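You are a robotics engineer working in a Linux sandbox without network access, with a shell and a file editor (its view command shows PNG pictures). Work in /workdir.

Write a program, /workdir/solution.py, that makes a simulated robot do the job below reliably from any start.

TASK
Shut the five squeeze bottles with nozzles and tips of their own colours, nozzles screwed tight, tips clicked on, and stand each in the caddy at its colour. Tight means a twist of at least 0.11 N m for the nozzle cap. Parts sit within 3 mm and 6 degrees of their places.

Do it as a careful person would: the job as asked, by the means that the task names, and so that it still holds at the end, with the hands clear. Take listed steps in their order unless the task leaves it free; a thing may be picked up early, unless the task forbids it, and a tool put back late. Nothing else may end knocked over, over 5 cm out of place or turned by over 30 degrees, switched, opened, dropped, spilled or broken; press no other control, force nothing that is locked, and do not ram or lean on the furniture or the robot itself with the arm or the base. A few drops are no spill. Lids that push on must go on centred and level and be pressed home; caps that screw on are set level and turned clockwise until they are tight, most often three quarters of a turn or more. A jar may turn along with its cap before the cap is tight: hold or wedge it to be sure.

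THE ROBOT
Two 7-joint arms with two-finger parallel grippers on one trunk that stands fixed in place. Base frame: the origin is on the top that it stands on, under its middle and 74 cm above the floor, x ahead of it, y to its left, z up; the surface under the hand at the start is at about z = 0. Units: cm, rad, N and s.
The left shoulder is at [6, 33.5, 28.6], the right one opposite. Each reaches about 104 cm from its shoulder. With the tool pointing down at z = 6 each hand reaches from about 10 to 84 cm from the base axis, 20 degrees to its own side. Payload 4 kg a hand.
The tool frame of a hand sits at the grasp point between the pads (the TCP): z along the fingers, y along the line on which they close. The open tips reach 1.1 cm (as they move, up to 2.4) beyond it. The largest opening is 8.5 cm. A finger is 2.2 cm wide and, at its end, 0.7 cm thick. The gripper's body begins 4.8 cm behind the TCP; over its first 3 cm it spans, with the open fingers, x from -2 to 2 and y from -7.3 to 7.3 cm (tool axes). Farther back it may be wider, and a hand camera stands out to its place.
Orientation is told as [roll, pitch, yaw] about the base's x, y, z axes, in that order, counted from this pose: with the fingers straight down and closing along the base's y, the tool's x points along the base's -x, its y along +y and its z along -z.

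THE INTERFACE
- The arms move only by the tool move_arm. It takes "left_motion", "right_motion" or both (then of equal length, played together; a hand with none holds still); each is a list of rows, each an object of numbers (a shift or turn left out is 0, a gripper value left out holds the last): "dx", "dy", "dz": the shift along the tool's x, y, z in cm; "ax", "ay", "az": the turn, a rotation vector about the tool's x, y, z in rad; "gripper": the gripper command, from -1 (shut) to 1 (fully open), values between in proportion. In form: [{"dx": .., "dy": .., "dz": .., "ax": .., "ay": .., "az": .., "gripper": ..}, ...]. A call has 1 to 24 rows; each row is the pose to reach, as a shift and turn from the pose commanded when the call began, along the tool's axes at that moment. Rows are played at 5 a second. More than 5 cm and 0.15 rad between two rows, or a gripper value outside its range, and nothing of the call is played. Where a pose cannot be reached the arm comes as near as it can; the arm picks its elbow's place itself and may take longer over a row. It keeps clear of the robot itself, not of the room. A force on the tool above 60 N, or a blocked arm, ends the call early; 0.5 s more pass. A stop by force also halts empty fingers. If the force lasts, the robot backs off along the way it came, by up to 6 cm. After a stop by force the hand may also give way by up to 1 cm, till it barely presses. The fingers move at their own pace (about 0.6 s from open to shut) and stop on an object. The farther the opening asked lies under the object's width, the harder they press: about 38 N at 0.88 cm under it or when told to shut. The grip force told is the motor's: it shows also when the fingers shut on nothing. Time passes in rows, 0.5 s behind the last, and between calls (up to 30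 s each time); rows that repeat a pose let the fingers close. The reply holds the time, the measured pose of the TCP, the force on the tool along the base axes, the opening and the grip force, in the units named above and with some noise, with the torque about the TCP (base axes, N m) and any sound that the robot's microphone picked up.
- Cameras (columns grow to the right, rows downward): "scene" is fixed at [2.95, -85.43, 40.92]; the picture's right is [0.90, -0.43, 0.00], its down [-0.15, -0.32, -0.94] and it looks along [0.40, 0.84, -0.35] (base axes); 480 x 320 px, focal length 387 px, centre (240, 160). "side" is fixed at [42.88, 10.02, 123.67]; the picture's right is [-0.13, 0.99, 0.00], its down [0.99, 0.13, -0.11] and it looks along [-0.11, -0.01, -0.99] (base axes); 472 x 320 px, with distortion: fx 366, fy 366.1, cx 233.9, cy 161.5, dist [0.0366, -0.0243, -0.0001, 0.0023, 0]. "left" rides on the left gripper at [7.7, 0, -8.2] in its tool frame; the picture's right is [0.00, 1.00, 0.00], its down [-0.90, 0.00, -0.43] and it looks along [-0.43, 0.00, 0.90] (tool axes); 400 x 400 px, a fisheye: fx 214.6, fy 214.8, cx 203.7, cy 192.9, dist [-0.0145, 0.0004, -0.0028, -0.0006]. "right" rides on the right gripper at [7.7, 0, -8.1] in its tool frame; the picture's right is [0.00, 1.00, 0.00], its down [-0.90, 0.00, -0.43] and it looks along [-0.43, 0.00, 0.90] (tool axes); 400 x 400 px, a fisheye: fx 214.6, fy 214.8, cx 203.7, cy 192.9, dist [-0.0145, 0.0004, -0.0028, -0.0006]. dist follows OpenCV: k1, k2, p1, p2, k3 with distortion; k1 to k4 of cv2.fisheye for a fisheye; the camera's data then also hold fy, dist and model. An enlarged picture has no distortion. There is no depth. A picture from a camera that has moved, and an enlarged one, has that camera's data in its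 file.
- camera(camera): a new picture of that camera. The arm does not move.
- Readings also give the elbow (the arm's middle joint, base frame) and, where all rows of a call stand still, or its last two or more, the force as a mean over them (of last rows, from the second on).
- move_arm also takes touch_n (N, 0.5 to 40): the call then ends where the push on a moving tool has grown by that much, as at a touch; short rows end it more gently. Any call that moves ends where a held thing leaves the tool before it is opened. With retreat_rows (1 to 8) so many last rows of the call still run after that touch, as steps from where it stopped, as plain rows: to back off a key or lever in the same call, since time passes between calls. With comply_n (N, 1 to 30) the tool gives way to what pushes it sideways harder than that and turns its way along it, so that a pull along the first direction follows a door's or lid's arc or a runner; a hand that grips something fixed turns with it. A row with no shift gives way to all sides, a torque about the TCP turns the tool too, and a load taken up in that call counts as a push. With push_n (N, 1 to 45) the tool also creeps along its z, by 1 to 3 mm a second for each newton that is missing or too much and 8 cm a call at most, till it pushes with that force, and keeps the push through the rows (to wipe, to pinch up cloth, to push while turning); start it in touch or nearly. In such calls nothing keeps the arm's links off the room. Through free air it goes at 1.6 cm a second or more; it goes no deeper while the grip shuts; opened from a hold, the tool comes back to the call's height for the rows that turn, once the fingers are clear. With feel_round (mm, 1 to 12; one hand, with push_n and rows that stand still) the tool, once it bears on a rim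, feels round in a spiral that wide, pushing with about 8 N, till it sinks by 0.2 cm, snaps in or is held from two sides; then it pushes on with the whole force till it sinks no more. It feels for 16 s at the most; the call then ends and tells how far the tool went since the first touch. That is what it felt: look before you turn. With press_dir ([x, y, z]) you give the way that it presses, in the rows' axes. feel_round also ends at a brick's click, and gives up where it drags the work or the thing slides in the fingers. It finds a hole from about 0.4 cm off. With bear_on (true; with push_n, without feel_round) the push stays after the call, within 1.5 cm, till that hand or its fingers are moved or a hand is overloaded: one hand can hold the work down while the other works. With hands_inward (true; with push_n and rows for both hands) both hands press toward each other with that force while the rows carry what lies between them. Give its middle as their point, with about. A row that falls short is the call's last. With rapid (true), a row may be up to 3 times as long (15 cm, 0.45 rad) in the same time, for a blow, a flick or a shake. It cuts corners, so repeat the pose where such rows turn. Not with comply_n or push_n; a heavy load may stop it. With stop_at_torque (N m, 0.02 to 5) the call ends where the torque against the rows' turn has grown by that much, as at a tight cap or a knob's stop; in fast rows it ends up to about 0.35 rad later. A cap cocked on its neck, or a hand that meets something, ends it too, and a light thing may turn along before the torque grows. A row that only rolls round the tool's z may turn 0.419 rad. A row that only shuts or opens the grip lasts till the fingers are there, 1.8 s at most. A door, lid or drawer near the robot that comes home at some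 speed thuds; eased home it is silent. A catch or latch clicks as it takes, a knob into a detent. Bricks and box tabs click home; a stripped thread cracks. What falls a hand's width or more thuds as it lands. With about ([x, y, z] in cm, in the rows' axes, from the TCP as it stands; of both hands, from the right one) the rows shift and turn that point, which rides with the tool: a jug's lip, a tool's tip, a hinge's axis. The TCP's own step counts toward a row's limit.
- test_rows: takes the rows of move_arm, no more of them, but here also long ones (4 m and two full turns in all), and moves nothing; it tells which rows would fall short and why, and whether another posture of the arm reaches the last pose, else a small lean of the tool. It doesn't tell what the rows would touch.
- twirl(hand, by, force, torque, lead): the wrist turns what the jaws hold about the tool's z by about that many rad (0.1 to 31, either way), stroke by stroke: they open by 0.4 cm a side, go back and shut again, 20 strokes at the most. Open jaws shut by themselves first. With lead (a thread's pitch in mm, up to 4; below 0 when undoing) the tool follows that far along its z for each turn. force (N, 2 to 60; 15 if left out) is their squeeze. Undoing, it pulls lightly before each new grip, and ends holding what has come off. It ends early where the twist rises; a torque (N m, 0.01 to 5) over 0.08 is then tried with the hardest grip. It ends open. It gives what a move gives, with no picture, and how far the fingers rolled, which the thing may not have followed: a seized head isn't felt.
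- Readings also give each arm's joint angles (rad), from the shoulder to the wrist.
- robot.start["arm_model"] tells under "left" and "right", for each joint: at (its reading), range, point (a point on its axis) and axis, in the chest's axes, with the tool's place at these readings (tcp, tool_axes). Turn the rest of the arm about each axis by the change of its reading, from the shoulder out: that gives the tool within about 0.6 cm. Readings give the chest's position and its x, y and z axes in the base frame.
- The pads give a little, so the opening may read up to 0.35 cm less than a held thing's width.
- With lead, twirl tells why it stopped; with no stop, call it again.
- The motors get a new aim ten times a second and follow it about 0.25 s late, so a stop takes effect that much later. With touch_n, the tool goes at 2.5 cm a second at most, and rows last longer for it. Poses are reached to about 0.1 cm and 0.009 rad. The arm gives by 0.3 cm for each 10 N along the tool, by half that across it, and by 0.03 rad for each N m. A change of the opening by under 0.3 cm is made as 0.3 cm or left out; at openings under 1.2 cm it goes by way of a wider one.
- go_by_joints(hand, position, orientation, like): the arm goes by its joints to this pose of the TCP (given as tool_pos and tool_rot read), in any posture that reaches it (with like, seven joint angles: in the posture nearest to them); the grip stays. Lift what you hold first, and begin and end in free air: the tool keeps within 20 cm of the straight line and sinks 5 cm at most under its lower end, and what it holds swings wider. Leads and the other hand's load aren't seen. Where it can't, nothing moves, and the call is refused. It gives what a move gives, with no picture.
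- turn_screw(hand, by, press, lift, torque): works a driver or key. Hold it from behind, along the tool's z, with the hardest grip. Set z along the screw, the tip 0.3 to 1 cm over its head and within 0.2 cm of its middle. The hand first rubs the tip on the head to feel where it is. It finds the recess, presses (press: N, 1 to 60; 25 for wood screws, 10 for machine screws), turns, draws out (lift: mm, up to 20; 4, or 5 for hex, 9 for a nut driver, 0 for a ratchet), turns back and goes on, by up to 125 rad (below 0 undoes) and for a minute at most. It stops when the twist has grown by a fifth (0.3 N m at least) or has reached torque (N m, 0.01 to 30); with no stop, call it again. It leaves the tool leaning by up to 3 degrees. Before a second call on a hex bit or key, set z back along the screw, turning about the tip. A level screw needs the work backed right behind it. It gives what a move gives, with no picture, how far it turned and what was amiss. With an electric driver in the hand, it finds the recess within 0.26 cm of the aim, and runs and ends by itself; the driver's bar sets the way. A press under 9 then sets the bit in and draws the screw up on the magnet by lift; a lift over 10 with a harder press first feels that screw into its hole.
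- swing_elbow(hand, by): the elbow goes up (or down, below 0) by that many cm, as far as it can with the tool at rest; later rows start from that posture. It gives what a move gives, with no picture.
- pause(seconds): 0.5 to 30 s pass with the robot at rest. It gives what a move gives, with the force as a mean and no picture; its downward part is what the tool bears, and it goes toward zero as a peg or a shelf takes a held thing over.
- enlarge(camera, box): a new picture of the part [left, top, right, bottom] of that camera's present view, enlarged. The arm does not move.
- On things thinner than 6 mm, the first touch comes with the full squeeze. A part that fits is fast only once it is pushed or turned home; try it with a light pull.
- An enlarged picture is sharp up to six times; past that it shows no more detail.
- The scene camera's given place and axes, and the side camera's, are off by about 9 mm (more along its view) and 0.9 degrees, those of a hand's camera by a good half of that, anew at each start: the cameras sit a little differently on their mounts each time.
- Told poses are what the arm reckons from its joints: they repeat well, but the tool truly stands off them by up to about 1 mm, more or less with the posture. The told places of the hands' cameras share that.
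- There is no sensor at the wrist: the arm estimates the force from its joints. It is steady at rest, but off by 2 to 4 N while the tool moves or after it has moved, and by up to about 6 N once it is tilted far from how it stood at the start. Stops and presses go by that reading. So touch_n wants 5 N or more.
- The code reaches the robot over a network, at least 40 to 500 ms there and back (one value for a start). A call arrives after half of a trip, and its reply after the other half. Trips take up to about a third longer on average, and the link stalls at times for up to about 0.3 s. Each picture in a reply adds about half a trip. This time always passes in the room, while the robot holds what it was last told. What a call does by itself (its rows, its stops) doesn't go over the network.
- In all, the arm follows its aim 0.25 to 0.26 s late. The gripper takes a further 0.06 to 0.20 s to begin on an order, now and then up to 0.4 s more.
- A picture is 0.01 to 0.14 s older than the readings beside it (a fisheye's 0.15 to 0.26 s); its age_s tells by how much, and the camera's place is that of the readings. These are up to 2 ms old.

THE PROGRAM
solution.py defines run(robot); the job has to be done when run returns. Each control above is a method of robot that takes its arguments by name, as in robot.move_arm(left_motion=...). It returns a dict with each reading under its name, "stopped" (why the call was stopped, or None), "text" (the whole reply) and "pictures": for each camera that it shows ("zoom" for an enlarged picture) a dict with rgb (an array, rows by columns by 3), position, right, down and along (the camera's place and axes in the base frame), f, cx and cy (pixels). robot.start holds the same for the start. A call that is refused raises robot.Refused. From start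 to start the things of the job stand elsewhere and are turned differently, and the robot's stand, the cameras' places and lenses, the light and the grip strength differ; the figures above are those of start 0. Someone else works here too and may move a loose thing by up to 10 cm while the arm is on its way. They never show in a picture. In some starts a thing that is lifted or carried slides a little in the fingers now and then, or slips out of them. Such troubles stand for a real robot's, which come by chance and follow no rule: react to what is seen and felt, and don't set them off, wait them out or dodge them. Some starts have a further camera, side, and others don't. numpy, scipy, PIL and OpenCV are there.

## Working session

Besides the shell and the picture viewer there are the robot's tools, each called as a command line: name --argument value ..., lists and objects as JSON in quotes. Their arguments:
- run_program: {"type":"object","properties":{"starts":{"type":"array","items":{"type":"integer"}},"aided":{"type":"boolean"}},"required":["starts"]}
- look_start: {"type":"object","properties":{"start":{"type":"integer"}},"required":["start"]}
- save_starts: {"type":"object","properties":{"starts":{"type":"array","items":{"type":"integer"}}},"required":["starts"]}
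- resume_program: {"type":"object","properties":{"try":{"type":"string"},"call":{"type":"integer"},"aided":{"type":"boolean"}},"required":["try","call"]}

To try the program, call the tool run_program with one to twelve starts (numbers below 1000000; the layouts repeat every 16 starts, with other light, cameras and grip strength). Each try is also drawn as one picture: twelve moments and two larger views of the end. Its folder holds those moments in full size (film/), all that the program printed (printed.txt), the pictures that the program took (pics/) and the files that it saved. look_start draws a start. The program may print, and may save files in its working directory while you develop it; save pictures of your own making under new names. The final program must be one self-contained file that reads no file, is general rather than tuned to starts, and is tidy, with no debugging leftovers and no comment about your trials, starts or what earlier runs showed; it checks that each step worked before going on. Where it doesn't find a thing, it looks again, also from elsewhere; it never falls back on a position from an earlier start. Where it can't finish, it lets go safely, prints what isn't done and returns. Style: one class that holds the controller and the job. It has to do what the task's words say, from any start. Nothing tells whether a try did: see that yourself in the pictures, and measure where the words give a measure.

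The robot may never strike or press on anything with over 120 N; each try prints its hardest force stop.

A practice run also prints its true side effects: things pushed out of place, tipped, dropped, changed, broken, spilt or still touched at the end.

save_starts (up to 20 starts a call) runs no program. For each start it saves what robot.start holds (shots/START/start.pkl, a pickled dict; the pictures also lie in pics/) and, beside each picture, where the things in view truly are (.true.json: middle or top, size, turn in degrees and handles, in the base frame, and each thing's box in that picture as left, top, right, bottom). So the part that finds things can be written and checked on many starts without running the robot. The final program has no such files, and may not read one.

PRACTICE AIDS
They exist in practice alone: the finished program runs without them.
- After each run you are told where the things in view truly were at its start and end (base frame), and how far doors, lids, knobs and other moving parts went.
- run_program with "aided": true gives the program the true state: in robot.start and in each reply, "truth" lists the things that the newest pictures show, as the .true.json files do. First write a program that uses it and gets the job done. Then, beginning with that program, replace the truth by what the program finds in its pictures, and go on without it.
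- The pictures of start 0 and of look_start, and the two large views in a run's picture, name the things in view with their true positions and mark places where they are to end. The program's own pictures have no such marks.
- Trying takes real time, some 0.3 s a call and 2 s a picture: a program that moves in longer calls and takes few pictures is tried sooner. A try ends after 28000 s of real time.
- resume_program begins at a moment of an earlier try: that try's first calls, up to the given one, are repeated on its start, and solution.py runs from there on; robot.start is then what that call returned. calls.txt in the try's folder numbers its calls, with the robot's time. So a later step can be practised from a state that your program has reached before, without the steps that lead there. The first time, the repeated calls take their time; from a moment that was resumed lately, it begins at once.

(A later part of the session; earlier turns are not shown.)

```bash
            centre = middle(thing) + thing.axis * 2 * bool(thing.mounted)
            self.travel(hand, grasp.poses)
            self.grip(hand, grasp.opening)
            views = [self.close_view(hand, centre, radius)]
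            seen = self.examine(thing, views)
            if seen:
                self.go(hand, grasp.poses[1])
                views.append(self.close_view(hand, centre, radius))
                seen = self.examine(thing, views)
            if not seen:
                self.misses.append((key, middle(thing)))
                self.lost.add(key)
                continue
            self.things[key] = seen
            grasp = self.choose_grasp([hand], seen, suits)
            if grasp:
                shift, twist = self.error_to(hand, grasp.poses[1])
                if np.linalg.norm(shift) < 2.5 and np.linalg.norm(twist) < .3:
                    return grasp
            self.go(hand, backed(self.tool(hand), 7))
        raise Setback(f'no sure grasp on the {key[1]} {key[0]} was found')

    def pick(self, hands, key, suits):
        """Picks the thing up and tells with which hand; None if no grasp suits."""
        grasp = self.approach(hands, key, suits)
        if not grasp:
            return None
        hand, thing = grasp.hand, self.things[key]
        if abs(self.opening(hand) - grasp.opening) > .3:
            self.grip(hand, grasp.opening)
        self.go(hand, backed(grasp.pose, 4), .1)
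        if self.feel(hand, grasp.pose) > .25 or not self.close_on(hand, grasp.width):
            self.failed_grasps.append(grasp.pose)
            raise Setback(f'the {hand} hand did not get the {key[1]} {key[0]}')
        self.take_hold(hand, self.things.pop(key))
        self.centre_load(hand)
        self.redraw()
        self.go(hand, shifted(self.tool(hand), 4 * UP))
        self.check_load(hand)
        return hand

    def close_on(self, hand, width):
        """Shuts the fingers and tells whether they stop at that width."""
        return -.4 < self.grip(hand, 0) - width < .2

    def centre_load(self, hand):
        """The pads bring what they hold into their middle plane."""
        held = self.held[hand]
        centre = middle(held) * [1, 0, 1]
        held.axis = unit(held.axis * ([1, 0, 1] if abs(held.axis[1]) < .7 else [0, 1, 0]))
        held.base += centre - middle(held)

    def check_load(self, hand):
        """Looks at how a bottle or a nozzle sits between the fingers now."""
        thing = self.load(hand)
        if thing.kind == 'tip':
            return
        radius = {'bottle': 10, 'nozzle': 4}[thing.kind]
        outline = self.outline([self.close_view(hand, middle(thing), radius)], thing.colour, middle(thing), radius + 1, 200)
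        (seen,), share = self.fit([thing], outline, leeway=(.15, .1))
        if share > .25:
            self.take_hold(hand, seen)
            self.centre_load(hand)

    @staticmethod
    def placing(held, point, up, spin):
        """The tool pose that has the held thing's base at the point and its axis along up."""
        axes = frame_about(up) @ turn(spin * UP) @ frame_about(held.axis).T
        return pose_of(point - axes @ held.base, axes)

    def plan_putting(self, hand, held, upright, stations):
        """The best way to put a held thing down, standing or lying; None if there is none."""
        width = self.grip_width[hand] if self.held[hand] else 2 * RADIUS[held.kind]
        if upright:
            rest = held
        else:
            up = unit(held.axis * held.axis[2] - UP + [1e-6, 0, 0])
            rest = Record(axis=up, base=middle(held) - RADIUS[held.kind] * up)
        best = None
        for (place, place_cost), spin in itertools.product(stations, np.arange(16) * np.pi / 8):
            if best and place_cost > best.cost:
                break
            pose = self.placing(rest, place, UP, spin)
            drop = max(0, place[2] + .2 - carried(pose, hand_points(width)[0])[:, 2].min())
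            pose = shifted(pose, drop * UP)
            poses = [shifted(pose, 4 * UP), pose, backed(pose, 9)]
            if drop < 1.5 and self.hand_room(np.array(poses + [backed(pose, 4)]), width + 1.8).min() > 0:
                for reach in self.postures(hand, poses)[1][:1]:
                    if not best or place_cost + reach < best.cost:
                        best = Record(poses=poses, cost=place_cost + reach, place=place, drop=drop)
        return best

    def stations_for(self, thing, upright):
        return self.stations({'bottle': 3 if upright else 8, 'nozzle': 3.5, 'tip': 2.5}[thing.kind])

    def put_down(self, hand, upright=None):
        """Puts the hand's load on a free place; a bottle standing, where the grasp allows it."""
        for upright in (upright,) if upright is not None else (self.held[hand].kind == 'bottle', False, True):
            stations = self.stations_for(self.held[hand], upright)
            plan = self.plan_putting(hand, self.held[hand], upright, stations)
            if plan:
                break
        else:
            raise Setback('there is no place to put it down')
        self.travel(hand, plan.poses)
        self.check_load(hand)
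        plan = self.plan_putting(hand, self.held[hand], upright, [(plan.place, 0)]) or plan
        self.travel(hand, plan.poses)
        self.feel(hand, shifted(plan.poses[1], .8 * UP), .5)
        if self.feel(hand, shifted(plan.poses[1], -(.15 if plan.drop else 1.2) * UP), .12) > 2.5:
            self.go(hand, plan.poses[0])
            self.update(self.look_around(plan.place))
            raise Setback('the place was not free')
        self.release(hand, 9)

    def release(self, hand, retreat):
        thing = self.let_go(hand)
        thing.base[2] += self.support(thing) - lowest(thing)
        self.redraw()
        self.grip(hand, self.opening(hand) + 1.5)
        self.go(hand, backed(self.tool(hand), retreat))

    def rearrange(self, key):
        """Moves a thing to a free place: a bottle onto its foot if that can be done at once, all else lying."""
        thing = self.things[key]
        for upright in (True, False) if thing.kind == 'bottle' else (False,):
            stations = self.stations_for(thing, upright)
            hand = self.pick([hand for hand in HANDS if not self.held[hand]], key,
                             lambda hand, held: self.plan_putting(hand, held, upright, stations))
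            if hand:
                return self.put_down(hand, upright)
        raise OutOfReach(f'the {key[1]} {key[0]} cannot be grasped')
E
cat > src/50_job.py <<'E'

    # ------------------------------------------------------------------ work on the bottle in the left hand

    def plan_beside_left(self, held, point, up, offsets, opening):
        """Poses of the right hand that put its load at the point, shifted by each offset, clear of the holding left hand."""
        holding = self.joints('left') if self.left_is_ready() else self.postures('left', [HOLD_POSE])[0][0]
        options = []
        for spin in np.arange(24) * np.pi / 12:
            pose = self.placing(held, point, up, spin)
            poses = [shifted(pose, offset * up) for offset in offsets]
            joints, costs = self.postures('right', poses)
            if len(joints) and self.hand_room(np.array(poses), opening).min() > 1:
                camera = unit((carried(pose, LENS[None])[0] - point) * [1, 1, 0])
                options.append((costs[0] + 1.5 * abs(camera @ HOLD_POSE[:3, 2]) ** 2, spin, poses))
        theirs = cKDTree(carried(self.forward('left', holding)[0], np.concatenate(hand_points(5.5))))
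        for _, _, poses in sorted(options, key=lambda option: option[:2]):
            if theirs.query(carried(np.array(poses), np.concatenate(hand_points(opening))).reshape(-1, 3))[0].min() > .65:
                return poses
        return None

    def left_is_ready(self):
        return np.linalg.norm(self.error_to('left', HOLD_POSE)[0]) < 3

    def present_bottle(self):
        if not self.left_is_ready():
            self.travel('left', [HOLD_POSE], together=True)

    def expected_bottle(self):
        return self.load('left') if self.left_is_ready() else moved(self.held['left'], HOLD_POSE)

    def look_with_both(self, things, point, radius):
        """Fits the things, as the right hand is to find them, to close views of both cameras."""
        views = [self.close_view(hand, point, radius) for hand in HANDS]
        outline = self.outline(views, things[0].colour, point, radius + 6, 300)
        fitted, share = self.fit(things, outline, leeway=(.4, .12), camera_leeway=.12)
        if share < .25:
            raise Setback(f'the {things[0].colour} bottle does not look as it should')
        return fitted, views

    def look_at_work(self, *extra):
        """The bottle in the left hand, each part on it and any extra things, as they are seen now."""
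        bottle = self.load('left')
        parts, views = self.look_with_both(taken_apart(bottle) + list(extra), bottle.base + 11.5 * bottle.axis, 6)
        self.take_hold('left', thing_of('bottle', bottle.colour, parts[0].base, parts[0].axis, bottle.mounted))
        return parts, views

    def hold_up(self, colour):
        """The right hand fetches the bottle and hands it to the left one."""
        def handover(hand, held):
            return -.75 > held.axis[2] and self.plan_beside_left(held, WORK_FOOT, UP, (0, 8), 5.6)

        key = 'bottle', colour
        if not (stands(self.things[key]) and self.pick(['right'], key, handover)):
            return self.rearrange(key)
        poses = self.plan_beside_left(self.held['right'], WORK_FOOT, UP, (0, 8), 5.6)
        if not poses:
            raise Setback('the bottle cannot be handed over')
        self.travel('right', poses)
        self.travel('left', [backed(HOLD_POSE, 7), HOLD_POSE], together=True)
        self.grip('left', 7)
        for back in (4, 0):
            bottle = self.load('right')
            (bottle,), _ = self.look_with_both([bottle], middle(bottle) + bottle.axis, 9)
            self.take_hold('right', bottle)
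            if angle_between(bottle.axis, UP) > .05 or np.linalg.norm(bottle.base - WORK_FOOT) > .15:
                self.go('right', self.aligned('right', bottle, WORK_FOOT, UP), .1)
            self.go('left', backed(HOLD_POSE, back), .1)
        if not self.close_on('left', 2 * RADIUS['bottle']):
            raise Setback('the left hand did not get the bottle')
        self.take_hold('left', self.load('right'))
        self.held['right'], self.at_work = None, True
        self.grip('right', self.opening('right') + 1.5)
        self.go('right', backed(self.tool('right'), 8))

    def aligned(self, hand, load, point, up):
        """The nearest tool pose that has the load's base at the point and its axis along up."""
        rotation = turn_between(load.axis, up)
        return pose_of(point - rotation @ load.base, rotation) @ self.tool(hand)

    def mount(self, state, colour):
        """Sets a nozzle on the bottle's neck, or a tip on the nozzle's spout, and lets go."""
        kind, seat = state
        mouth = LENGTH['bottle'] if kind == 'nozzle' else TIGHT_NOZZLE[1] + LENGTH['nozzle']
        opening = 2 * RADIUS[kind] + 1.4

        def plan(held):
            bottle = self.expected_bottle()
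            if held.axis[2] > .15 or abs(held.axis[1]) > .3:
                return None
            return self.plan_beside_left(held, bottle.base + seat * bottle.axis, bottle.axis, (mouth - seat + 3, 0, 8), opening)

        if not self.pick(['right'], (kind, colour), lambda hand, held: plan(held)):
            return self.rearrange((kind, colour))
        poses = plan(self.held['right'])
        if not poses:
            raise Setback(f'the {kind} cannot be set on with this grasp')
        self.travel('right', poses, together=True)
        self.present_bottle()
        self.go('right', shifted(poses[0], -1.5 * UP))
        for _ in range(3):
            below, part = self.line_up(mouth)
            target = self.aligned('right', part, below.base + (seat - below.height - .25) * below.axis, below.axis)
            self.snapped = False
            if self.feel('right', target, .1) < .65:
                break
            self.go('right', shifted(self.tool('right'), 2 * below.axis))
        else:
            raise Setback(f'the {colour} {kind} does not go on')
        self.held['right'] = None
        self.held['left'].mounted.append(CLICKED_TIP if self.snapped and kind == 'tip' else state)
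        self.grip('right', opening)
        self.go('right', shifted(self.tool('right'), 6 * below.axis))

    def line_up(self, mouth):
        """Brings the part in the right hand just over the mouth; gives what it goes onto, and the part."""
        for _ in range(4):
            (*stack, part), _ = self.look_at_work(self.load('right'))
            self.take_hold('right', part)
            below = stack[-1]
            below.height = 0 if below.kind == 'bottle' else TIGHT_NOZZLE[1]
            point = below.base + (mouth - below.height + .55) * below.axis
            along, aside = off_axis(part.base, below)
            if np.linalg.norm(aside) < .1 and along + below.height < mouth + 1 and angle_between(part.axis, below.axis) < .06:
                break
            self.go('right', self.aligned('right', part, point, below.axis), .06)
            part = self.load('right')
        return below, part

    def reach_for_top(self):
        """Brings the open right hand over the bottle in the left one; gives its grasp, and all as it is seen."""
        bottle = self.expected_bottle()
        width = 2 * RADIUS['nozzle' if bottle.mounted else 'bottle']

        def grasp(bottle, azimuth):
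            if bottle.mounted == [LOOSE_NOZZLE] and not self.giving_up:
                tight = thing_of('bottle', bottle.colour, bottle.base, bottle.axis, [TIGHT_NOZZLE])
                return self.from_top(tight, azimuth)
            return self.from_top(bottle, azimuth)

        held = moved(bottle, np.linalg.inv(grasp(bottle, 0)[0]))
        poses = self.plan_beside_left(held, bottle.base, bottle.axis, (6, 0), width + 1.8)
        if not poses:
            raise Setback('the right hand cannot reach the top of the bottle')
        self.travel('right', poses, together=True)
        self.present_bottle()
        self.grip('right', grasp(bottle, 0)[1] + 1.8)
        parts, views = self.look_at_work()
        bottle = self.load('left')
        if bottle.mounted:
            height, aside = off_axis(parts[-1].base, bottle)
            if self.shown(parts[-1], views[:1]) < .7 or np.linalg.norm(aside) > .6 or abs(height - bottle.mounted[-1][1]) > 1.2:
                if bottle.mounted[-1] in (LOOSE_NOZZLE, LOOSE_TIP):
                    self.part_fell_off(self.held['left'], WORK_FOOT)
                raise Setback(f'the {bottle.colour} {parts[-1].kind} is not on the bottle')
        return *grasp(bottle, azimuth_of(self.tool('right')[:3, 0])), parts

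    def grasp_top(self):
        pose, width, parts = self.reach_for_top()
        self.go('right', backed(pose, 5), .08)
        if self.feel('right', pose, .4) > .3 or not self.close_on('right', width):
            raise Setback('the right hand did not get hold of the top of the bottle')
        return parts

    def screw_on(self):
        """Turns the nozzle clockwise until it is tight, and checks that it has gone down the thread."""
        self.grasp_top()
        room = self.joint_range['right'][6] * JOINT_SIGNS['right'][6] - self.joints('right')[6] * JOINT_SIGNS['right'][6]
        stroke = float(np.clip(room.max() - .2, 0, 1.5))
        self.call('move_arm', right_motion=[{'az': stroke * k / 10} for k in (0, 0, 0, *range(1, 11))], push_n=8)
        for _ in range(3):
            stopped = self.call('twirl', hand='right', by=16, lead=3, torque=TIGHTENING_TORQUE)['stopped']
            if stopped:
                break
        self.grip('right', 2 * RADIUS['nozzle'] + 1.8)
        self.go('right', backed(self.tool('right'), 6))
        (bottle, nozzle), _ = self.look_at_work()
        height = off_axis(nozzle.base, bottle)[0]
        if 'torque' not in str(stopped) or height > TIGHT_NOZZLE[1] + .2 or angle_between(nozzle.axis, bottle.axis) > .1:
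            raise Setback(f'the {bottle.colour} nozzle is not tight yet')
        self.held['left'].mounted = [TIGHT_NOZZLE]

    def set_aside(self):
        """The right hand takes the bottle from the left one and stands it on the table."""
        self.grasp_top()
        self.take_hold('right', self.load('left'))
        self.held['left'], self.at_work = None, False
        self.grip('left', 7)
        self.go('left', backed(self.tool('left'), 7))
        self.put_down('right')

    # ------------------------------------------------------------------ work on the table

    def press_tip(self, colour):
        """Presses the tip with the shut fingers, harder step by step, until it clicks."""
        key = 'bottle', colour
        grasp = stands(self.things[key]) and self.approach(HANDS, key, lambda hand, held: held.axis[2] < -.99)
        if not grasp:
            return self.rearrange(key)
        hand, bottle = grasp.hand, self.things[key]
        if LOOSE_TIP not in bottle.mounted:
            return None
        contact = pose_of(bottle.base + (LOOSE_TIP[1] + LENGTH['tip'] + finger_reach(0)) * UP, grasp.pose[:3, :3])
        self.go(hand, backed(contact, 2), .08)
        self.grip(hand, 0)
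        self.snapped = False
        self.feel(hand, backed(contact, -.7), .12)
        present = self.error_to(hand, contact)[0][2] > -.5
        for force in (14, 22, 30, 38, 45) * present:
            if not self.snapped:
                self.call('move_arm', **{f'{hand}_motion': [{}] * 7}, push_n=force)
        self.go(hand, backed(contact, 3))
        if not present:
            self.part_fell_off(bottle, bottle.base)
        if not self.snapped:
            raise Setback(f'the {colour} tip did not click')
        bottle.mounted[-1] = CLICKED_TIP

    def plan_standing(self, hand, held, colour):
        """Poses that take the held bottle from over the caddy down into its hole; None if there are none."""
        floor = self.seat(colour)
        options = []
        for spin in np.arange(24) * np.pi / 12:
            pose = self.placing(held, floor, UP, spin)
            poses = [shifted(pose, rise * UP) for rise in (17, 10, 4, 0)] + [backed(pose, 9)]
            room = [self.hand_room(np.array(poses + [backed(pose, 4)]), opening).min() > 0 for opening in (4.4, 5.2)]
            for reach in self.postures(hand, poses)[1][:room[0]]:
                camera = unit((carried(pose, LENS[None])[0] - floor) * [1, 1, 0]) @ self.caddy.pose[:3, 1]
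                options.append((reach + abs(camera + .75) + (not room[1]), spin, poses))
        return min(options, key=lambda option: option[:2])[2] if options else None

    def seat(self, colour):
        return self.hole(self.caddy.pose, self.caddy.slots[colour]) - (CADDY_SIZE[2] - CADDY_FLOOR) * UP

    def in_caddy(self, colour):
        key = 'bottle', colour
        if key in self.lost or key not in self.things:
            return False
        bottle = self.things[key]
        return CLICKED_TIP in bottle.mounted and bottle.axis[2] > .99 and np.linalg.norm(bottle.base - self.seat(colour)) < .8

    def sight_hole(self, hand, colour):
        """Sets the caddy's place right by the rim of this colour's hole; tells whether that hole is there."""
        hole = self.hole(self.caddy.pose, self.caddy.slots[colour])
        view = self.close_view(hand, hole, 7.5)
        ring = np.array([heading(a) for a in np.arange(72) * np.pi / 36])
        origins, rays = self.rays(view, self.project(view, hole + HOLE_RADIUS * ring))
        bottles = [self.load(hand)] + [thing for key, thing in self.things.items() if key[0] == 'bottle' and key not in self.lost]
        ring = ring[np.min([ray_distance(origins, rays, b.base, b.axis, painted_pieces(b)) for b in bottles], 0) > .3]
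        if len(ring) < 14:
            return False
        centre = hole
        for span, width in ((1.2, .25), (.2, .08)):
            centres = centre + np.array(list(itertools.product(*[np.linspace(-span, span, 21)] * 2, [0])))
            contrast = self.rim_contrast([view], centres, width, ring)
            centre = centres[np.argmax(contrast)]
        label = centre - LABEL_TO_HOLE * self.caddy.pose[:3, 1] + np.outer(np.linspace(-1.5, 1.5, 9), self.caddy.pose[:3, 0])
        if contrast.max() < .15 or self.coverage(view, colour, label) < .3:
            return False
        self.caddy.pose = shifted(self.caddy.pose, centre - hole)
        return True

    def stand_in_caddy(self, colour):
        key = 'bottle', colour
        hand = stands(self.things[key]) and self.pick(HANDS, key, lambda hand, held: self.plan_standing(hand, held, colour))
        if not hand:
            return self.rearrange(key)
        poses = self.plan_standing(hand, self.held[hand], colour)
        if not poses:
            raise Setback('the hole cannot be reached with this grasp')
        self.travel(hand, poses)
        for rise in (11, 4):
            if not self.sight_hole(hand, colour):
                self.caddy_in_doubt = True
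                raise Setback(f'the {colour} hole is not where it was')
            self.check_load(hand)
            self.go(hand, self.aligned(hand, self.load(hand), self.seat(colour) + rise * UP, UP), .06)
        target = self.aligned(hand, self.load(hand), self.seat(colour) - .3 * UP, UP)
        if self.feel(hand, target, .2) > .6:
            self.call('move_arm', **{f'{hand}_motion': [{}] * 6}, push_n=12, feel_round=4, press_dir=(-self.tool(hand)[2, :3]).tolist())
        if self.load(hand).base[2] > CADDY_FLOOR + .4:
            self.go(hand, shifted(self.tool(hand), 8 * UP))
            raise Setback(f'the {colour} bottle does not go into its hole')
        self.release(hand, 9)

    def check_caddy(self):
        """Looks at the caddy afresh, and at what stands in it."""
        views = self.look_around(self.caddy.pose[:3, 3] + CADDY_SIZE[2] * UP, 25, 44)
        if self.caddy_in_doubt:
            try:
                self.caddy = self.find_caddy(views)
            except Setback:
                self.caddy = self.find_caddy(views + self.survey())
            self.caddy_in_doubt = False
        self.update(views)

    # ------------------------------------------------------------------ the job

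    def advance(self, colour):
        """Takes the next step for this colour."""
        key = 'bottle', colour
        if self.at_work:
            mounted = self.held['left'].mounted
            if self.giving_up or len(mounted) == 2:
                self.set_aside()
            elif mounted == [LOOSE_NOZZLE]:
                self.screw_on()
            else:
                self.mount(LOOSE_TIP if mounted else LOOSE_NOZZLE, colour)
        elif key in self.lost:
            self.search(key)
        elif CLICKED_TIP in self.things[key].mounted:
            self.stand_in_caddy(colour)
        elif LOOSE_TIP in self.things[key].mounted:
            self.press_tip(colour)
        else:
            self.hold_up(colour)

    def recover(self):
        """Backs the empty hands off, and puts down all but the bottle that is held for work."""
        for hand in HANDS:
            if not self.held[hand] and hand in self.engaged:
                self.grip(hand, min(self.opening(hand) + 1.2, FULL_OPENING))
                self.move(hand, backed(self.tool(hand), 7))
        for hand in ('right', 'left'):
            if self.held[hand] and not (hand == 'left' and self.at_work):
                self.put_down(hand)
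        if self.caddy_in_doubt:
            self.check_caddy()

    def finish(self, colour):
        """Works on one colour until it is done, or too much has gone wrong with it."""
        self.giving_up, setbacks, troubled = False, 0, False
        for _ in range(45):
            try:
                if troubled:
                    self.recover()
                    troubled = False
                if self.in_caddy(colour) or (self.giving_up and not self.at_work):
                    return
                self.advance(colour)
            except Setback as setback:
                print(f'{colour}: {setback}')
                setbacks, troubled = setbacks + 1, True
                self.giving_up |= setbacks > 7 or isinstance(setback, OutOfReach)

    def run(self):
        try:
            self.first_look()
            for _ in range(3):
                for colour in self.order():
                    self.finish(colour)
                self.check_caddy()
                if not self.order():
                    break
                self.update(self.survey())
            for hand in HANDS:
                self.make_way(hand)
        except Setback as setback:
            print(f'stopped: {setback}')
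        undone = self.order() if self.caddy else list(COLOURS)
        print('not done: ' + ', '.join(undone) if undone else 'all five bottles are shut and stand in the caddy')

    def order(self):
        """The colours still to do; standing bottles and those near the middle come first, as they are in the way."""
        def priority(colour):
            bottle = self.things.get(('bottle', colour))
            if not bottle or ('bottle', colour) in self.lost:
                return np.inf
            return np.linalg.norm(bottle.base - WORK_FOOT) + 40 * (not stands(bottle))
        return sorted((colour for colour in COLOURS if not self.in_caddy(colour)), key=priority)


def run(robot):
    BottleJob(robot).run()
E
python - <<'E'
import re
def sub(f,a,b,n=1):
    s=open(f).read(); assert a in s,(f,a); open(f,'w').write(s.replace(a,b) if n==0 else s.replace(a,b,n))
sub('src/20_arm.py','''class BottleJob:''','''class NoWay(Setback):
    """An arm finds no way to a pose."""


class OutOfReach(Setback):
    """A thing cannot be found or grasped as things stand."""


class BottleJob:''')
sub('src/20_arm.py',"raise Setback(f'the {hand} arm finds no way')","raise NoWay(f'the {hand} arm finds no way')")
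sub('src/20_arm.py',"        self.surveys = 0\n        self.snapped = False\n","        self.failed_grasps = []\n        self.surveys = 0\n        self.snapped = self.giving_up = self.caddy_in_doubt = False\n")
sub('src/20_arm.py',"places where a closer look or a grasp found nothing","places where a closer look found nothing")
sub('src/30_see.py','def find_caddy(self, views, spots):','def find_caddy(self, views):')
sub('src/30_see.py','for point, area, _ in spots[colour]','for point, area, _ in self.spots(views, colour)')
sub('src/30_see.py','''    def rim_contrast(self, views, centres, width=.3):''','''    def rim_contrast(self, views, centres, width=.3, ring=CIRCLE):''')
sub('src/30_see.py','''        ring = np.array([heading(a) for a in np.linspace(0, 2 * np.pi, 36, endpoint=False)])
''','')
sub('src/30_see.py',"ring = np.array([heading(a) for a in np.arange(12) * np.pi / 6]) @ frame_about(thing.axis).T","ring = CIRCLE @ frame_about(thing.axis).T")
sub('src/50_job.py','''        ring = np.array([heading(a) for a in np.arange(72) * np.pi / 36])
        origins, rays = self.rays(view, self.project(view, hole + HOLE_RADIUS * ring))''','''        origins, rays = self.rays(view, self.project(view, hole + HOLE_RADIUS * CIRCLE))''')
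sub('src/50_job.py',"ring = ring[np.min","ring = CIRCLE[np.min")
sub('src/10_geom.py',"# Paint colours","CIRCLE = np.array([heading(a) for a in np.arange(72) * np.pi / 36])\n\n# Paint colours")
sub('src/50_job.py',"            if not self.held[hand] and hand in self.engaged:\n","            if not self.held[hand] and self.among_things(hand):\n")
sub('src/50_job.py','''    def recover(self):''','''    def among_things(self, hand):
        """Whether the fingers are down by the table or by the other hand's load."""
        tcp, other = self.tool(hand)[:3, 3], OTHER[hand]
        return tcp[2] < 19 or bool(self.held[other] and np.linalg.norm(surface(self.load(other), 1.) - tcp, axis=1).min() < 5)

    def recover(self):''')
E
cat > src/90_debug.py <<'E'


# ---- development only
import pickle, time, traceback, os
np.set_printoptions(precision=2, suppress=True, linewidth=220)
LOG = open('log.txt', 'w', buffering=1)
def log(*a): print(*a, file=LOG)
STATE = Record(calls=0, truth={}, views=0, depth=0)
def show(t):
    return f'{t.kind[0]}:{t.colour} {t.base} {t.axis} {[h for _, h in t.mounted] or ""}' if t else 'None'
def truth_error(t):
    name = {'bottle': 'squeeze bottle', 'nozzle': 'nozzle cap', 'tip': 'tip cap'}[t.kind]
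    c = t.base + t.axis * LENGTH[t.kind] / 2
    tt = [u for u in STATE.truth if u['name'] == name]
    if not tt: return ''
    u = min(tt, key=lambda u: np.linalg.norm(c - u['centre']))
    return f' err {c - u["centre"]} tilt {u["tilt"]}'
def brief(v):
    if isinstance(v, Record) and hasattr(v, 'kind'): return show(v) + truth_error(v)
    if isinstance(v, Record) and hasattr(v, 'rgb'): return f'v{getattr(v, "number", "")}'
    if isinstance(v, Record): return '{' + ' '.join(f'{k}={brief(x)}' for k, x in vars(v).items() if k not in ('poses', 'origins', 'rays', 'pixel', 'from_left')) + '}'
    if isinstance(v, np.ndarray) and v.shape == (4, 4): return f'<{v[:3, 3]} x{v[:3, 0]} z{v[:3, 2]}>'
    if isinstance(v, np.ndarray) and v.size > 12: return 'array'
    if isinstance(v, (list, tuple)): return '[' + ', '.join(brief(x) for x in v) + ']'
    if isinstance(v, (float, np.floating)): return f'{v:.2f}'
    if callable(v): return ''
    return str(v)
def wrap(name, args=True, result=True):
    f = getattr(BottleJob, name)
    def g(self, *a, **k):
        head = f'{self.reading["clock"]:.0f}s #{STATE.calls} ' + ' ' * STATE.depth + name
        if args: log(head, brief(a)[1:-1][:args if args > 1 else 200])
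        STATE.depth += 1
        try: r = f(self, *a, **k)
        finally: STATE.depth -= 1
        if result and r is not None or result == 2: log(head, '->', brief(r))
        return r
    setattr(BottleJob, name, g)
for n in 'first_look survey search rearrange put_down hold_up mount screw_on set_aside press_tip stand_in_caddy check_caddy recover finish make_way release'.split(): wrap(n, 60, False)
for n in 'choose_grasp examine look_with_both feel close_on sight_hole find_caddy'.split(): wrap(n, False, 2)
wrap('travel', 80, False)
_call = BottleJob.call
def call(self, control, **k):
    STATE.calls += 1
    try: r = _call(self, control, **k)
    except Setback as e:
        log(f'#{STATE.calls} !!', e); raise
    if r.get('truth'): STATE.truth = r['truth']
    if r.get('heard') or control == 'twirl' or 'push_n' in k or (r.get('stopped') and 'touch_n' not in k):
        log(f'{r["clock"]:.0f}s #{STATE.calls} ** {control}', k.get('push_n', ''), r.get('heard'), r.get('stopped'), r.get('fingers rolled', ''), r['right_tool_pos'], r['right_force'], r['right_moment'])
    return r
BottleJob.call = call
os.makedirs('views', exist_ok=True)
def keep(name):
    f = getattr(BottleJob, name)
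    def g(self, *a):
        v = f(self, *a); STATE.views += 1; v.number = STATE.views
        d = {k: x for k, x in vars(v).items() if k != 'rgb'}
        d['png'] = cv2.imencode('.png', v.rgb)[1]; d['truth'] = STATE.truth; d['lens'] = self.lens_error
        d['held'] = {h: self.held[h] and self.load(h) for h in HANDS}; d['things'] = self.things; d['caddy'] = self.caddy
        pickle.dump(d, open(f'views/{v.number}.pkl', 'wb'))
        return v
    setattr(BottleJob, name, g)
keep('wide_view'); keep('close_view')
_fit = BottleJob.fit
def fit(self, things, outline, **k):
    r = _fit(self, things, outline, **k)
    if 'leeway' in k: log(f'      fit v{STATE.views} share {r[1]:.2f}', *[f'{t.kind[0]} moved {middle(t) - middle(o)} {np.degrees(angle_between(t.axis, o.axis)):.1f}deg' for t, o in zip(r[0], things)])
    return r
BottleJob.fit = fit
_update = BottleJob.update
def update(self, views):
    before = {k: t for k, t in self.things.items() if k not in self.lost}
    _update(self, views)
    for k, t in self.things.items():
        if k in self.lost: log('    lost', k)
        elif before.get(k) is not t: log('    found', show(t))
BottleJob.update = update
_advance = BottleJob.advance
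def advance(self, colour):
    pickle.dump({k: v for k, v in vars(self).items() if k not in ('robot', 'heights', 'swollen', 'reading')}, open(f'views/state{STATE.calls}.pkl', 'wb'))
    try: _advance(self, colour)
    except Setback as e:
        log('!! SETBACK', e); raise
BottleJob.advance = advance
def run(robot):
    job = BottleJob(robot)
    pickle.dump(robot.start, open('views/start.pkl', 'wb'))
    t = time.process_time()
    try: MAIN(job)
    except Exception: traceback.print_exc()
    print(f'clock {job.reading["clock"]:.0f} calls {STATE.calls} cpu {time.process_time() - t:.0f}')
MAIN = BottleJob.run
E
cat > mk.sh <<'E'
#!/bin/bash
# usage: mk.sh [extra file]  -> development build
cd /workdir; cat src/[0-9]*.py $1 > solution.py; python -m py_compile solution.py
E
chmod +x mk.sh; echo "MAIN = lambda job: job.first_look()" > m_look.py; ./mk.sh m_look.py; python -m pyflakes solution.py 2>&1 | head
```

```text
python3.13: No module named pyflakes
```

run_program --starts '[0,1,2,3,4,5,6,7]' --aided true

```text
start 0: the program ran to its end; ended at 113 s after 100 calls; force stops 0; side effects: none; picture: runs/017_start0/film.png
truly, at the start (base frame, cm): bottle caddy middle [37.5, 9.9, 2.1], turned -85.0 degrees; squeeze bottle middle [40.8, 45.3, 6.4], turned 97.0 degrees; squeeze bottle middle [19.3, 63.0, 2.1], turned 59.0 degrees; squeeze bottle middle [40.6, 37.6, 6.4], turned 74.0 degrees; squeeze bottle middle [18.9, 24.1, 5.5], turned 79.0 degrees; squeeze bottle middle [29.8, 40.0, 6.4], turned -105.0 degrees; nozzle cap middle [45.6, -21.9, 2.3], turned 100.0 degrees; tip cap middle [42.0, -6.7, 0.6], turned 109.0 degrees; nozzle cap middle [35.1, -41.2, 1.4], turned -33.0 degrees; tip cap middle [46.5, 0.3, 0.7], turned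 -171.0 degrees; nozzle cap middle [39.8, -15.9, 2.3], turned 134.0 degrees; tip cap middle [25.8, -41.2, 0.7], turned -6.0 degrees; nozzle cap middle [43.5, -38.1, 1.4], turned -82.0 degrees; tip cap middle [56.4, -15.7, 0.7], turned -36.0 degrees; nozzle cap middle [27.9, 4.2, 1.4], turned -110.0 degrees; tip cap middle [56.0, -24.0, 0.7], turned 5.0 degrees
truly, at the end (base frame, cm): bottle caddy middle [37.5, 9.9, 2.1], turned -85.0 degrees; squeeze bottle middle [40.8, 45.3, 6.4], turned 97.0 degrees; squeeze bottle middle [19.3, 63.0, 2.1], turned 59.0 degrees; squeeze bottle middle [40.6, 37.6, 6.4], turned 74.0 degrees; squeeze bottle middle [18.9, 24.1, 5.5], turned 79.0 degrees; squeeze bottle middle [29.8, 40.0, 6.4], turned -105.0 degrees; nozzle cap middle [45.6, -21.9, 2.3], turned 100.0 degrees; tip cap middle [42.0, -6.7, 0.6], turned 109.0 degrees; nozzle cap middle [35.1, -41.2, 1.4], turned -33.0 degrees; tip cap middle [46.5, 0.3, 0.7], turned -171.0 degrees; nozzle cap middle [39.8, -15.9, 2.3], turned 134.0 degrees; tip cap middle [25.8, -41.2, 0.7], turned -6.0 degrees; nozzle cap middle [43.5, -38.1, 1.4], turned -82.0 degrees; tip cap middle [56.4, -15.7, 0.7], turned -36.0 degrees; nozzle cap middle [27.9, 4.2, 1.4], turned -110.0 degrees; tip cap middle [56.0, -24.0, 0.7], turned 5.0 degrees
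clock 111 calls 100 cpu 19

start 1: the program ran to its end; ended at 120 s after 100 calls; force stops 0; side effects: none; picture: runs/017_start1/film.png
truly, at the start (base frame, cm): bottle caddy middle [37.1, 7.6, 2.1], turned -95.0 degrees; squeeze bottle middle [40.5, 43.6, 6.4], turned -69.0 degrees; squeeze bottle middle [28.0, 61.5, 2.1], turned 4.0 degrees; squeeze bottle middle [39.3, 35.9, 6.4], turned 101.0 degrees; squeeze bottle middle [26.5, 29.2, 6.4], turned -160.0 degrees; squeeze bottle middle [16.0, 33.3, 5.5], turned -29.0 degrees; nozzle cap middle [33.6, -28.8, 2.3], turned -119.0 degrees; tip cap middle [52.2, -21.9, 0.7], turned -20.0 degrees; nozzle cap middle [51.4, -30.8, 1.4], turned 67.0 degrees; tip cap middle [23.2, -38.7, 0.7], turned -86.0 degrees; nozzle cap middle [41.3, -23.4, 2.3], turned -1.0 degrees; tip cap middle [43.7, -39.2, 0.7], turned -61.0 degrees; nozzle cap middle [20.7, 15.9, 1.4], turned -133.0 degrees; tip cap middle [19.8, -1.0, 0.7], turned 4.0 degrees; nozzle cap middle [29.2, -30.2, 2.3], turned -24.0 degrees; tip cap middle [21.5, -11.8, 0.6], turned -170.0 degrees
truly, at the end (base frame, cm): bottle caddy middle [37.1, 7.6, 2.1], turned -95.0 degrees; squeeze bottle middle [40.5, 43.6, 6.4], turned -69.0 degrees; squeeze bottle middle [28.0, 61.5, 2.1], turned 4.0 degrees; squeeze bottle middle [39.3, 35.9, 6.4], turned 101.0 degrees; squeeze bottle middle [26.5, 29.2, 6.4], turned -160.0 degrees; squeeze bottle middle [16.0, 33.3, 5.5], turned -29.0 degrees; nozzle cap middle [33.6, -28.8, 2.3], turned -119.0 degrees; tip cap middle [52.2, -21.9, 0.7], turned -20.0 degrees; nozzle cap middle [51.4, -30.8, 1.4], turned 67.0 degrees; tip cap middle [23.2, -38.7, 0.7], turned -86.0 degrees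; nozzle cap middle [41.3, -23.4, 2.3], turned -1.0 degrees; tip cap middle [43.7, -39.2, 0.7], turned -61.0 degrees; nozzle cap middle [20.7, 15.9, 1.4], turned -133.0 degrees; tip cap middle [19.8, -1.0, 0.7], turned 4.0 degrees; nozzle cap middle [29.2, -30.2, 2.3], turned -24.0 degrees; tip cap middle [21.5, -11.8, 0.6], turned -170.0 degrees
clock 118 calls 100 cpu 20

start 2: the program ran to its end; ended at 105 s after 100 calls; force stops 0; side effects: none; picture: runs/017_start2/film.png
truly, at the start (base frame, cm): bottle caddy middle [35.8, 9.0, 2.1], turned -90.0 degrees; squeeze bottle middle [39.3, 43.5, 6.4], turned -67.0 degrees; squeeze bottle middle [28.4, 60.3, 5.5], turned 160.0 degrees; squeeze bottle middle [37.7, 34.4, 6.4], turned -8.0 degrees; squeeze bottle middle [28.1, 27.5, 6.4], turned 95.0 degrees; squeeze bottle middle [18.1, 32.9, 5.5], turned -102.0 degrees; nozzle cap middle [52.2, -17.1, 1.4], turned -136.0 degrees; tip cap middle [27.8, 11.0, 0.7], turned 30.0 degrees; nozzle cap middle [46.8, -24.9, 2.3], turned -113.0 degrees; tip cap middle [38.7, -44.0, 0.7], turned -97.0 degrees; nozzle cap middle [37.3, -17.2, 2.3], turned 37.0 degrees; tip cap middle [17.7, -12.5, 0.7], turned 48.0 degrees; nozzle cap middle [43.5, 3.1, 1.4], turned 161.0 degrees; tip cap middle [25.3, -18.2, 1.6], turned 40.0 degrees; nozzle cap middle [47.4, -31.7, 2.3], turned 19.0 degrees; tip cap middle [24.1, -33.8, 1.6], turned 79.0 degrees
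truly, at the end (base frame, cm): bottle caddy middle [35.8, 9.0, 2.1], turned -90.0 degrees; squeeze bottle middle [39.3, 43.5, 6.4], turned -67.0 degrees; squeeze bottle middle [28.4, 60.3, 5.5], turned 160.0 degrees; squeeze bottle middle [37.7, 34.4, 6.4], turned -8.0 degrees; squeeze bottle middle [28.1, 27.5, 6.4], turned 95.0 degrees; squeeze bottle middle [18.1, 32.9, 5.5], turned -102.0 degrees; nozzle cap middle [52.2, -17.1, 1.4], turned -136.0 degrees; tip cap middle [27.8, 11.0, 0.7], turned 30.0 degrees; nozzle cap middle [46.8, -24.9, 2.3], turned -113.0 degrees; tip cap middle [38.7, -44.0, 0.7], turned -97.0 degrees; nozzle cap middle [37.3, -17.2, 2.3], turned 37.0 degrees; tip cap middle [17.7, -12.5, 0.7], turned 48.0 degrees; nozzle cap middle [43.5, 3.1, 1.4], turned 161.0 degrees; tip cap middle [25.3, -18.2, 1.6], turned 40.0 degrees; nozzle cap middle [47.4, -31.7, 2.3], turned 19.0 degrees; tip cap middle [24.1, -33.8, 1.6], turned 79.0 degrees
clock 104 calls 100 cpu 18

start 3: the program ran to its end; ended at 100 s after 100 calls; force stops 0; side effects: none; picture: runs/017_start3/film.png
truly, at the start (base frame, cm): bottle caddy middle [33.4, 18.7, 2.1], turned -87.0 degrees; squeeze bottle middle [33.1, 53.8, 6.4], turned -76.0 degrees; squeeze bottle middle [27.9, 70.8, 2.1], turned -5.0 degrees; squeeze bottle middle [27.5, 47.2, 6.4], turned 18.0 degrees; squeeze bottle middle [22.4, 38.8, 6.4], turned 52.0 degrees; squeeze bottle middle [21.2, 49.5, 6.4], turned 173.0 degrees; nozzle cap middle [27.4, -19.5, 2.3], turned 173.0 degrees; tip cap middle [56.8, -10.9, 0.7], turned 29.0 degrees; nozzle cap middle [29.2, -32.2, 1.4], turned 56.0 degrees; tip cap middle [44.4, 0.1, 1.0], turned 24.0 degrees; nozzle cap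 middle [30.7, -8.7, 2.3], turned -13.0 degrees; tip cap middle [23.8, -9.8, 1.6], turned 70.0 degrees; nozzle cap middle [47.3, -17.3, 1.4], turned -14.0 degrees; tip cap middle [27.0, 3.0, 0.6], turned 90.0 degrees; nozzle cap middle [16.1, -7.0, 1.4], turned 68.0 degrees; tip cap middle [25.2, 5.0, 0.7], turned -162.0 degrees
truly, at the end (base frame, cm): bottle caddy middle [33.4, 18.7, 2.1], turned -87.0 degrees; squeeze bottle middle [33.1, 53.8, 6.4], turned -76.0 degrees; squeeze bottle middle [27.9, 70.8, 2.1], turned -5.0 degrees; squeeze bottle middle [27.5, 47.2, 6.4], turned 18.0 degrees; squeeze bottle middle [22.4, 38.8, 6.4], turned 52.0 degrees; squeeze bottle middle [21.2, 49.5, 6.4], turned 173.0 degrees; nozzle cap middle [27.4, -19.5, 2.3], turned 173.0 degrees; tip cap middle [56.8, -10.9, 0.7], turned 29.0 degrees; nozzle cap middle [29.2, -32.2, 1.4], turned 56.0 degrees; tip cap middle [44.4, 0.1, 1.0], turned 24.0 degrees; nozzle cap middle [30.7, -8.7, 2.3], turned -13.0 degrees; tip cap middle [23.8, -9.8, 1.6], turned 70.0 degrees; nozzle cap middle [47.3, -17.3, 1.4], turned -14.0 degrees; tip cap middle [27.0, 3.0, 0.6], turned 90.0 degrees; nozzle cap middle [16.1, -7.0, 1.4], turned 68.0 degrees; tip cap middle [25.2, 5.0, 0.7], turned -162.0 degrees
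clock 99 calls 100 cpu 20

start 4: the program ran to its end; ended at 151 s after 100 calls; force stops 0; side effects: none; picture: runs/017_start4/film.png
truly, at the start (base frame, cm): bottle caddy middle [30.7, 3.8, 2.1], turned 179.0 degrees; squeeze bottle middle [39.3, 35.3, 6.4], turned 29.0 degrees; squeeze bottle middle [26.8, 43.2, 6.4], turned 14.0 degrees; squeeze bottle middle [30.7, 28.5, 6.4], turned 81.0 degrees; squeeze bottle middle [21.4, 13.2, 3.5], turned 124.0 degrees; squeeze bottle middle [18.4, 42.6, 2.1], turned 83.0 degrees; nozzle cap middle [45.1, -30.0, 2.3], turned 162.0 degrees; tip cap middle [42.7, -49.4, 0.7], turned -104.0 degrees; nozzle cap middle [28.5, -17.0, 1.4], turned 0.0 degrees; tip cap middle [12.7, -16.8, 0.7], turned 100.0 degrees; nozzle cap middle [33.7, -32.1, 2.3], turned 64.0 degrees; tip cap middle [35.5, -40.2, 1.6], turned 158.0 degrees; nozzle cap middle [18.9, -6.9, 1.4], turned 26.0 degrees; tip cap middle [13.5, -42.7, 0.7], turned 70.0 degrees; nozzle cap middle [52.0, -31.5, 1.4], turned 90.0 degrees; tip cap middle [50.9, -39.9, 0.6], turned 21.0 degrees
truly, at the end (base frame, cm): bottle caddy middle [30.7, 3.8, 2.1], turned 179.0 degrees; squeeze bottle middle [39.3, 35.3, 6.4], turned 29.0 degrees; squeeze bottle middle [26.8, 43.2, 6.4], turned 14.0 degrees; squeeze bottle middle [30.7, 28.5, 6.4], turned 81.0 degrees; squeeze bottle middle [21.4, 13.2, 3.5], turned 124.0 degrees; squeeze bottle middle [18.4, 42.6, 2.1], turned 83.0 degrees; nozzle cap middle [45.1, -30.0, 2.3], turned 162.0 degrees; tip cap middle [42.7, -49.4, 0.7], turned -104.0 degrees; nozzle cap middle [28.5, -17.0, 1.4], turned 0.0 degrees; tip cap middle [12.7, -16.8, 0.7], turned 100.0 degrees; nozzle cap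 middle [33.7, -32.1, 2.3], turned 64.0 degrees; tip cap middle [35.5, -40.2, 1.6], turned 158.0 degrees; nozzle cap middle [18.9, -6.9, 1.4], turned 26.0 degrees; tip cap middle [13.5, -42.7, 0.7], turned 70.0 degrees; nozzle cap middle [52.0, -31.5, 1.4], turned 90.0 degrees; tip cap middle [50.9, -39.9, 0.6], turned 21.0 degrees
clock 148 calls 100 cpu 22

start 5: the program ran to its end; ended at 118 s after 102 calls; force stops 0; side effects: none; picture: runs/017_start5/film.png
truly, at the start (base frame, cm): bottle caddy middle [26.6, -5.1, 2.1], turned 5.0 degrees; squeeze bottle middle [33.2, 30.2, 6.4], turned -76.0 degrees; squeeze bottle middle [18.7, 34.3, 6.4], turned 112.0 degrees; squeeze bottle middle [31.9, 22.7, 6.4], turned -101.0 degrees; squeeze bottle middle [30.6, 7.1, 5.5], turned -56.0 degrees; squeeze bottle middle [22.8, 27.0, 6.4], turned -111.0 degrees; nozzle cap middle [28.6, -15.9, 1.4], turned -153.0 degrees; tip cap middle [14.2, -14.2, 0.7], turned 72.0 degrees; nozzle cap middle [41.6, -39.5, 2.3], turned -22.0 degrees; tip cap middle [41.3, -34.0, 1.6], turned 18.0 degrees; nozzle cap middle [28.1, -40.3, 2.3], turned 104.0 degrees; tip cap middle [18.7, -43.9, 1.6], turned 90.0 degrees; nozzle cap middle [36.2, -30.8, 2.3], turned -36.0 degrees; tip cap middle [19.6, -33.7, 1.6], turned 96.0 degrees; nozzle cap middle [38.8, -52.6, 1.4], turned -160.0 degrees; tip cap middle [26.6, -45.5, 1.6], turned -23.0 degrees
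truly, at the end (base frame, cm): bottle caddy middle [26.6, -5.1, 2.1], turned 5.0 degrees; squeeze bottle middle [33.2, 30.2, 6.4], turned -76.0 degrees; squeeze bottle middle [18.7, 34.3, 6.4], turned 112.0 degrees; squeeze bottle middle [31.9, 22.7, 6.4], turned -101.0 degrees; squeeze bottle middle [30.6, 7.1, 5.5], turned -56.0 degrees; squeeze bottle middle [22.8, 27.0, 6.4], turned -111.0 degrees; nozzle cap middle [28.6, -15.9, 1.4], turned -153.0 degrees; tip cap middle [14.2, -14.2, 0.7], turned 72.0 degrees; nozzle cap middle [41.6, -39.5, 2.3], turned -22.0 degrees; tip cap middle [41.3, -34.0, 1.6], turned 18.0 degrees; nozzle cap middle [28.1, -40.3, 2.3], turned 104.0 degrees; tip cap middle [18.7, -43.9, 1.6], turned 90.0 degrees; nozzle cap middle [36.2, -30.8, 2.3], turned -36.0 degrees; tip cap middle [19.6, -33.7, 1.6], turned 96.0 degrees; nozzle cap middle [38.8, -52.6, 1.4], turned -160.0 degrees; tip cap middle [26.6, -45.5, 1.6], turned -23.0 degrees
clock 117 calls 102 cpu 21

start 6: the program ran to its end; ended at 93 s after 100 calls; force stops 0; side effects: none; picture: runs/017_start6/film.png
truly, at the start (base frame, cm): bottle caddy middle [32.6, 12.1, 2.1], turned -15.0 degrees; squeeze bottle middle [40.4, 45.6, 6.4], turned -68.0 degrees; squeeze bottle middle [34.7, 60.8, 5.5], turned 11.0 degrees; squeeze bottle middle [40.6, 37.0, 6.4], turned -83.0 degrees; squeeze bottle middle [23.7, 25.2, 5.5], turned 90.0 degrees; squeeze bottle middle [28.6, 39.7, 6.4], turned 32.0 degrees; nozzle cap middle [33.1, -39.9, 1.4], turned -137.0 degrees; tip cap middle [19.6, -13.6, 0.6], turned 170.0 degrees; nozzle cap middle [43.7, -23.4, 2.3], turned 161.0 degrees; tip cap middle [40.6, -6.3, 0.7], turned -174.0 degrees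; nozzle cap middle [33.4, -27.8, 2.3], turned 17.0 degrees; tip cap middle [57.8, -19.1, 0.7], turned -57.0 degrees; nozzle cap middle [22.4, -16.7, 2.3], turned -157.0 degrees; tip cap middle [41.9, -35.6, 1.6], turned -37.0 degrees; nozzle cap middle [26.5, 0.8, 1.4], turned 154.0 degrees; tip cap middle [32.9, -15.6, 1.6], turned 61.0 degrees
truly, at the end (base frame, cm): bottle caddy middle [32.6, 12.1, 2.1], turned -15.0 degrees; squeeze bottle middle [40.4, 45.6, 6.4], turned -68.0 degrees; squeeze bottle middle [34.7, 60.8, 5.5], turned 11.0 degrees; squeeze bottle middle [40.6, 37.0, 6.4], turned -83.0 degrees; squeeze bottle middle [23.7, 25.2, 5.5], turned 90.0 degrees; squeeze bottle middle [28.6, 39.7, 6.4], turned 32.0 degrees; nozzle cap middle [33.1, -39.9, 1.4], turned -137.0 degrees; tip cap middle [19.6, -13.6, 0.6], turned 170.0 degrees; nozzle cap middle [43.7, -23.4, 2.3], turned 161.0 degrees; tip cap middle [40.6, -6.3, 0.7], turned -174.0 degrees; nozzle cap middle [33.4, -27.8, 2.3], turned 17.0 degrees; tip cap middle [57.8, -19.1, 0.7], turned -57.0 degrees; nozzle cap middle [22.4, -16.7, 2.3], turned -157.0 degrees; tip cap middle [41.9, -35.6, 1.6], turned -37.0 degrees; nozzle cap middle [26.5, 0.8, 1.4], turned 154.0 degrees; tip cap middle [32.9, -15.6, 1.6], turned 61.0 degrees
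clock 92 calls 100 cpu 23

start 7: the program ran to its end; ended at 116 s after 102 calls; force stops 0; side effects: none; picture: runs/017_start7/film.png
truly, at the start (base frame, cm): bottle caddy middle [38.3, -1.8, 2.1], turned 109.0 degrees; squeeze bottle middle [38.7, 36.0, 6.4], turned -72.0 degrees; squeeze bottle middle [14.0, 39.7, 2.1], turned 86.0 degrees; squeeze bottle middle [38.4, 27.4, 6.4], turned -87.0 degrees; squeeze bottle middle [14.3, 2.7, 5.5], turned -23.0 degrees; squeeze bottle middle [28.6, 32.0, 6.4], turned -107.0 degrees; nozzle cap middle [26.2, -48.6, 1.4], turned 102.0 degrees; tip cap middle [41.6, -28.6, 1.5], turned 153.0 degrees; nozzle cap middle [49.7, -41.4, 1.4], turned -73.0 degrees; tip cap middle [37.9, -44.3, 1.5], turned 128.0 degrees; nozzle cap middle [34.3, -32.0, 2.3], turned 108.0 degrees; tip cap middle [50.6, -26.1, 0.6], turned 25.0 degrees; nozzle cap middle [33.6, -40.2, 2.3], turned 159.0 degrees; tip cap middle [17.2, -38.4, 0.7], turned -72.0 degrees; nozzle cap middle [20.8, -43.4, 1.4], turned -120.0 degrees; tip cap middle [30.6, -30.8, 1.5], turned 15.0 degrees
truly, at the end (base frame, cm): bottle caddy middle [38.3, -1.8, 2.1], turned 109.0 degrees; squeeze bottle middle [38.7, 36.0, 6.4], turned -72.0 degrees; squeeze bottle middle [14.0, 39.7, 2.1], turned 86.0 degrees; squeeze bottle middle [38.4, 27.4, 6.4], turned -87.0 degrees; squeeze bottle middle [14.3, 2.7, 5.5], turned -23.0 degrees; squeeze bottle middle [28.6, 32.0, 6.4], turned -107.0 degrees; nozzle cap middle [26.2, -48.6, 1.4], turned 102.0 degrees; tip cap middle [41.6, -28.6, 1.5], turned 153.0 degrees; nozzle cap middle [49.7, -41.4, 1.4], turned -73.0 degrees; tip cap middle [37.9, -44.3, 1.5], turned 128.0 degrees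; nozzle cap middle [34.3, -32.0, 2.3], turned 108.0 degrees; tip cap middle [50.6, -26.1, 0.6], turned 25.0 degrees; nozzle cap middle [33.6, -40.2, 2.3], turned 159.0 degrees; tip cap middle [17.2, -38.4, 0.7], turned -72.0 degrees; nozzle cap middle [20.8, -43.4, 1.4], turned -120.0 degrees; tip cap middle [30.6, -30.8, 1.5], turned 15.0 degrees
clock 115 calls 102 cpu 22
```

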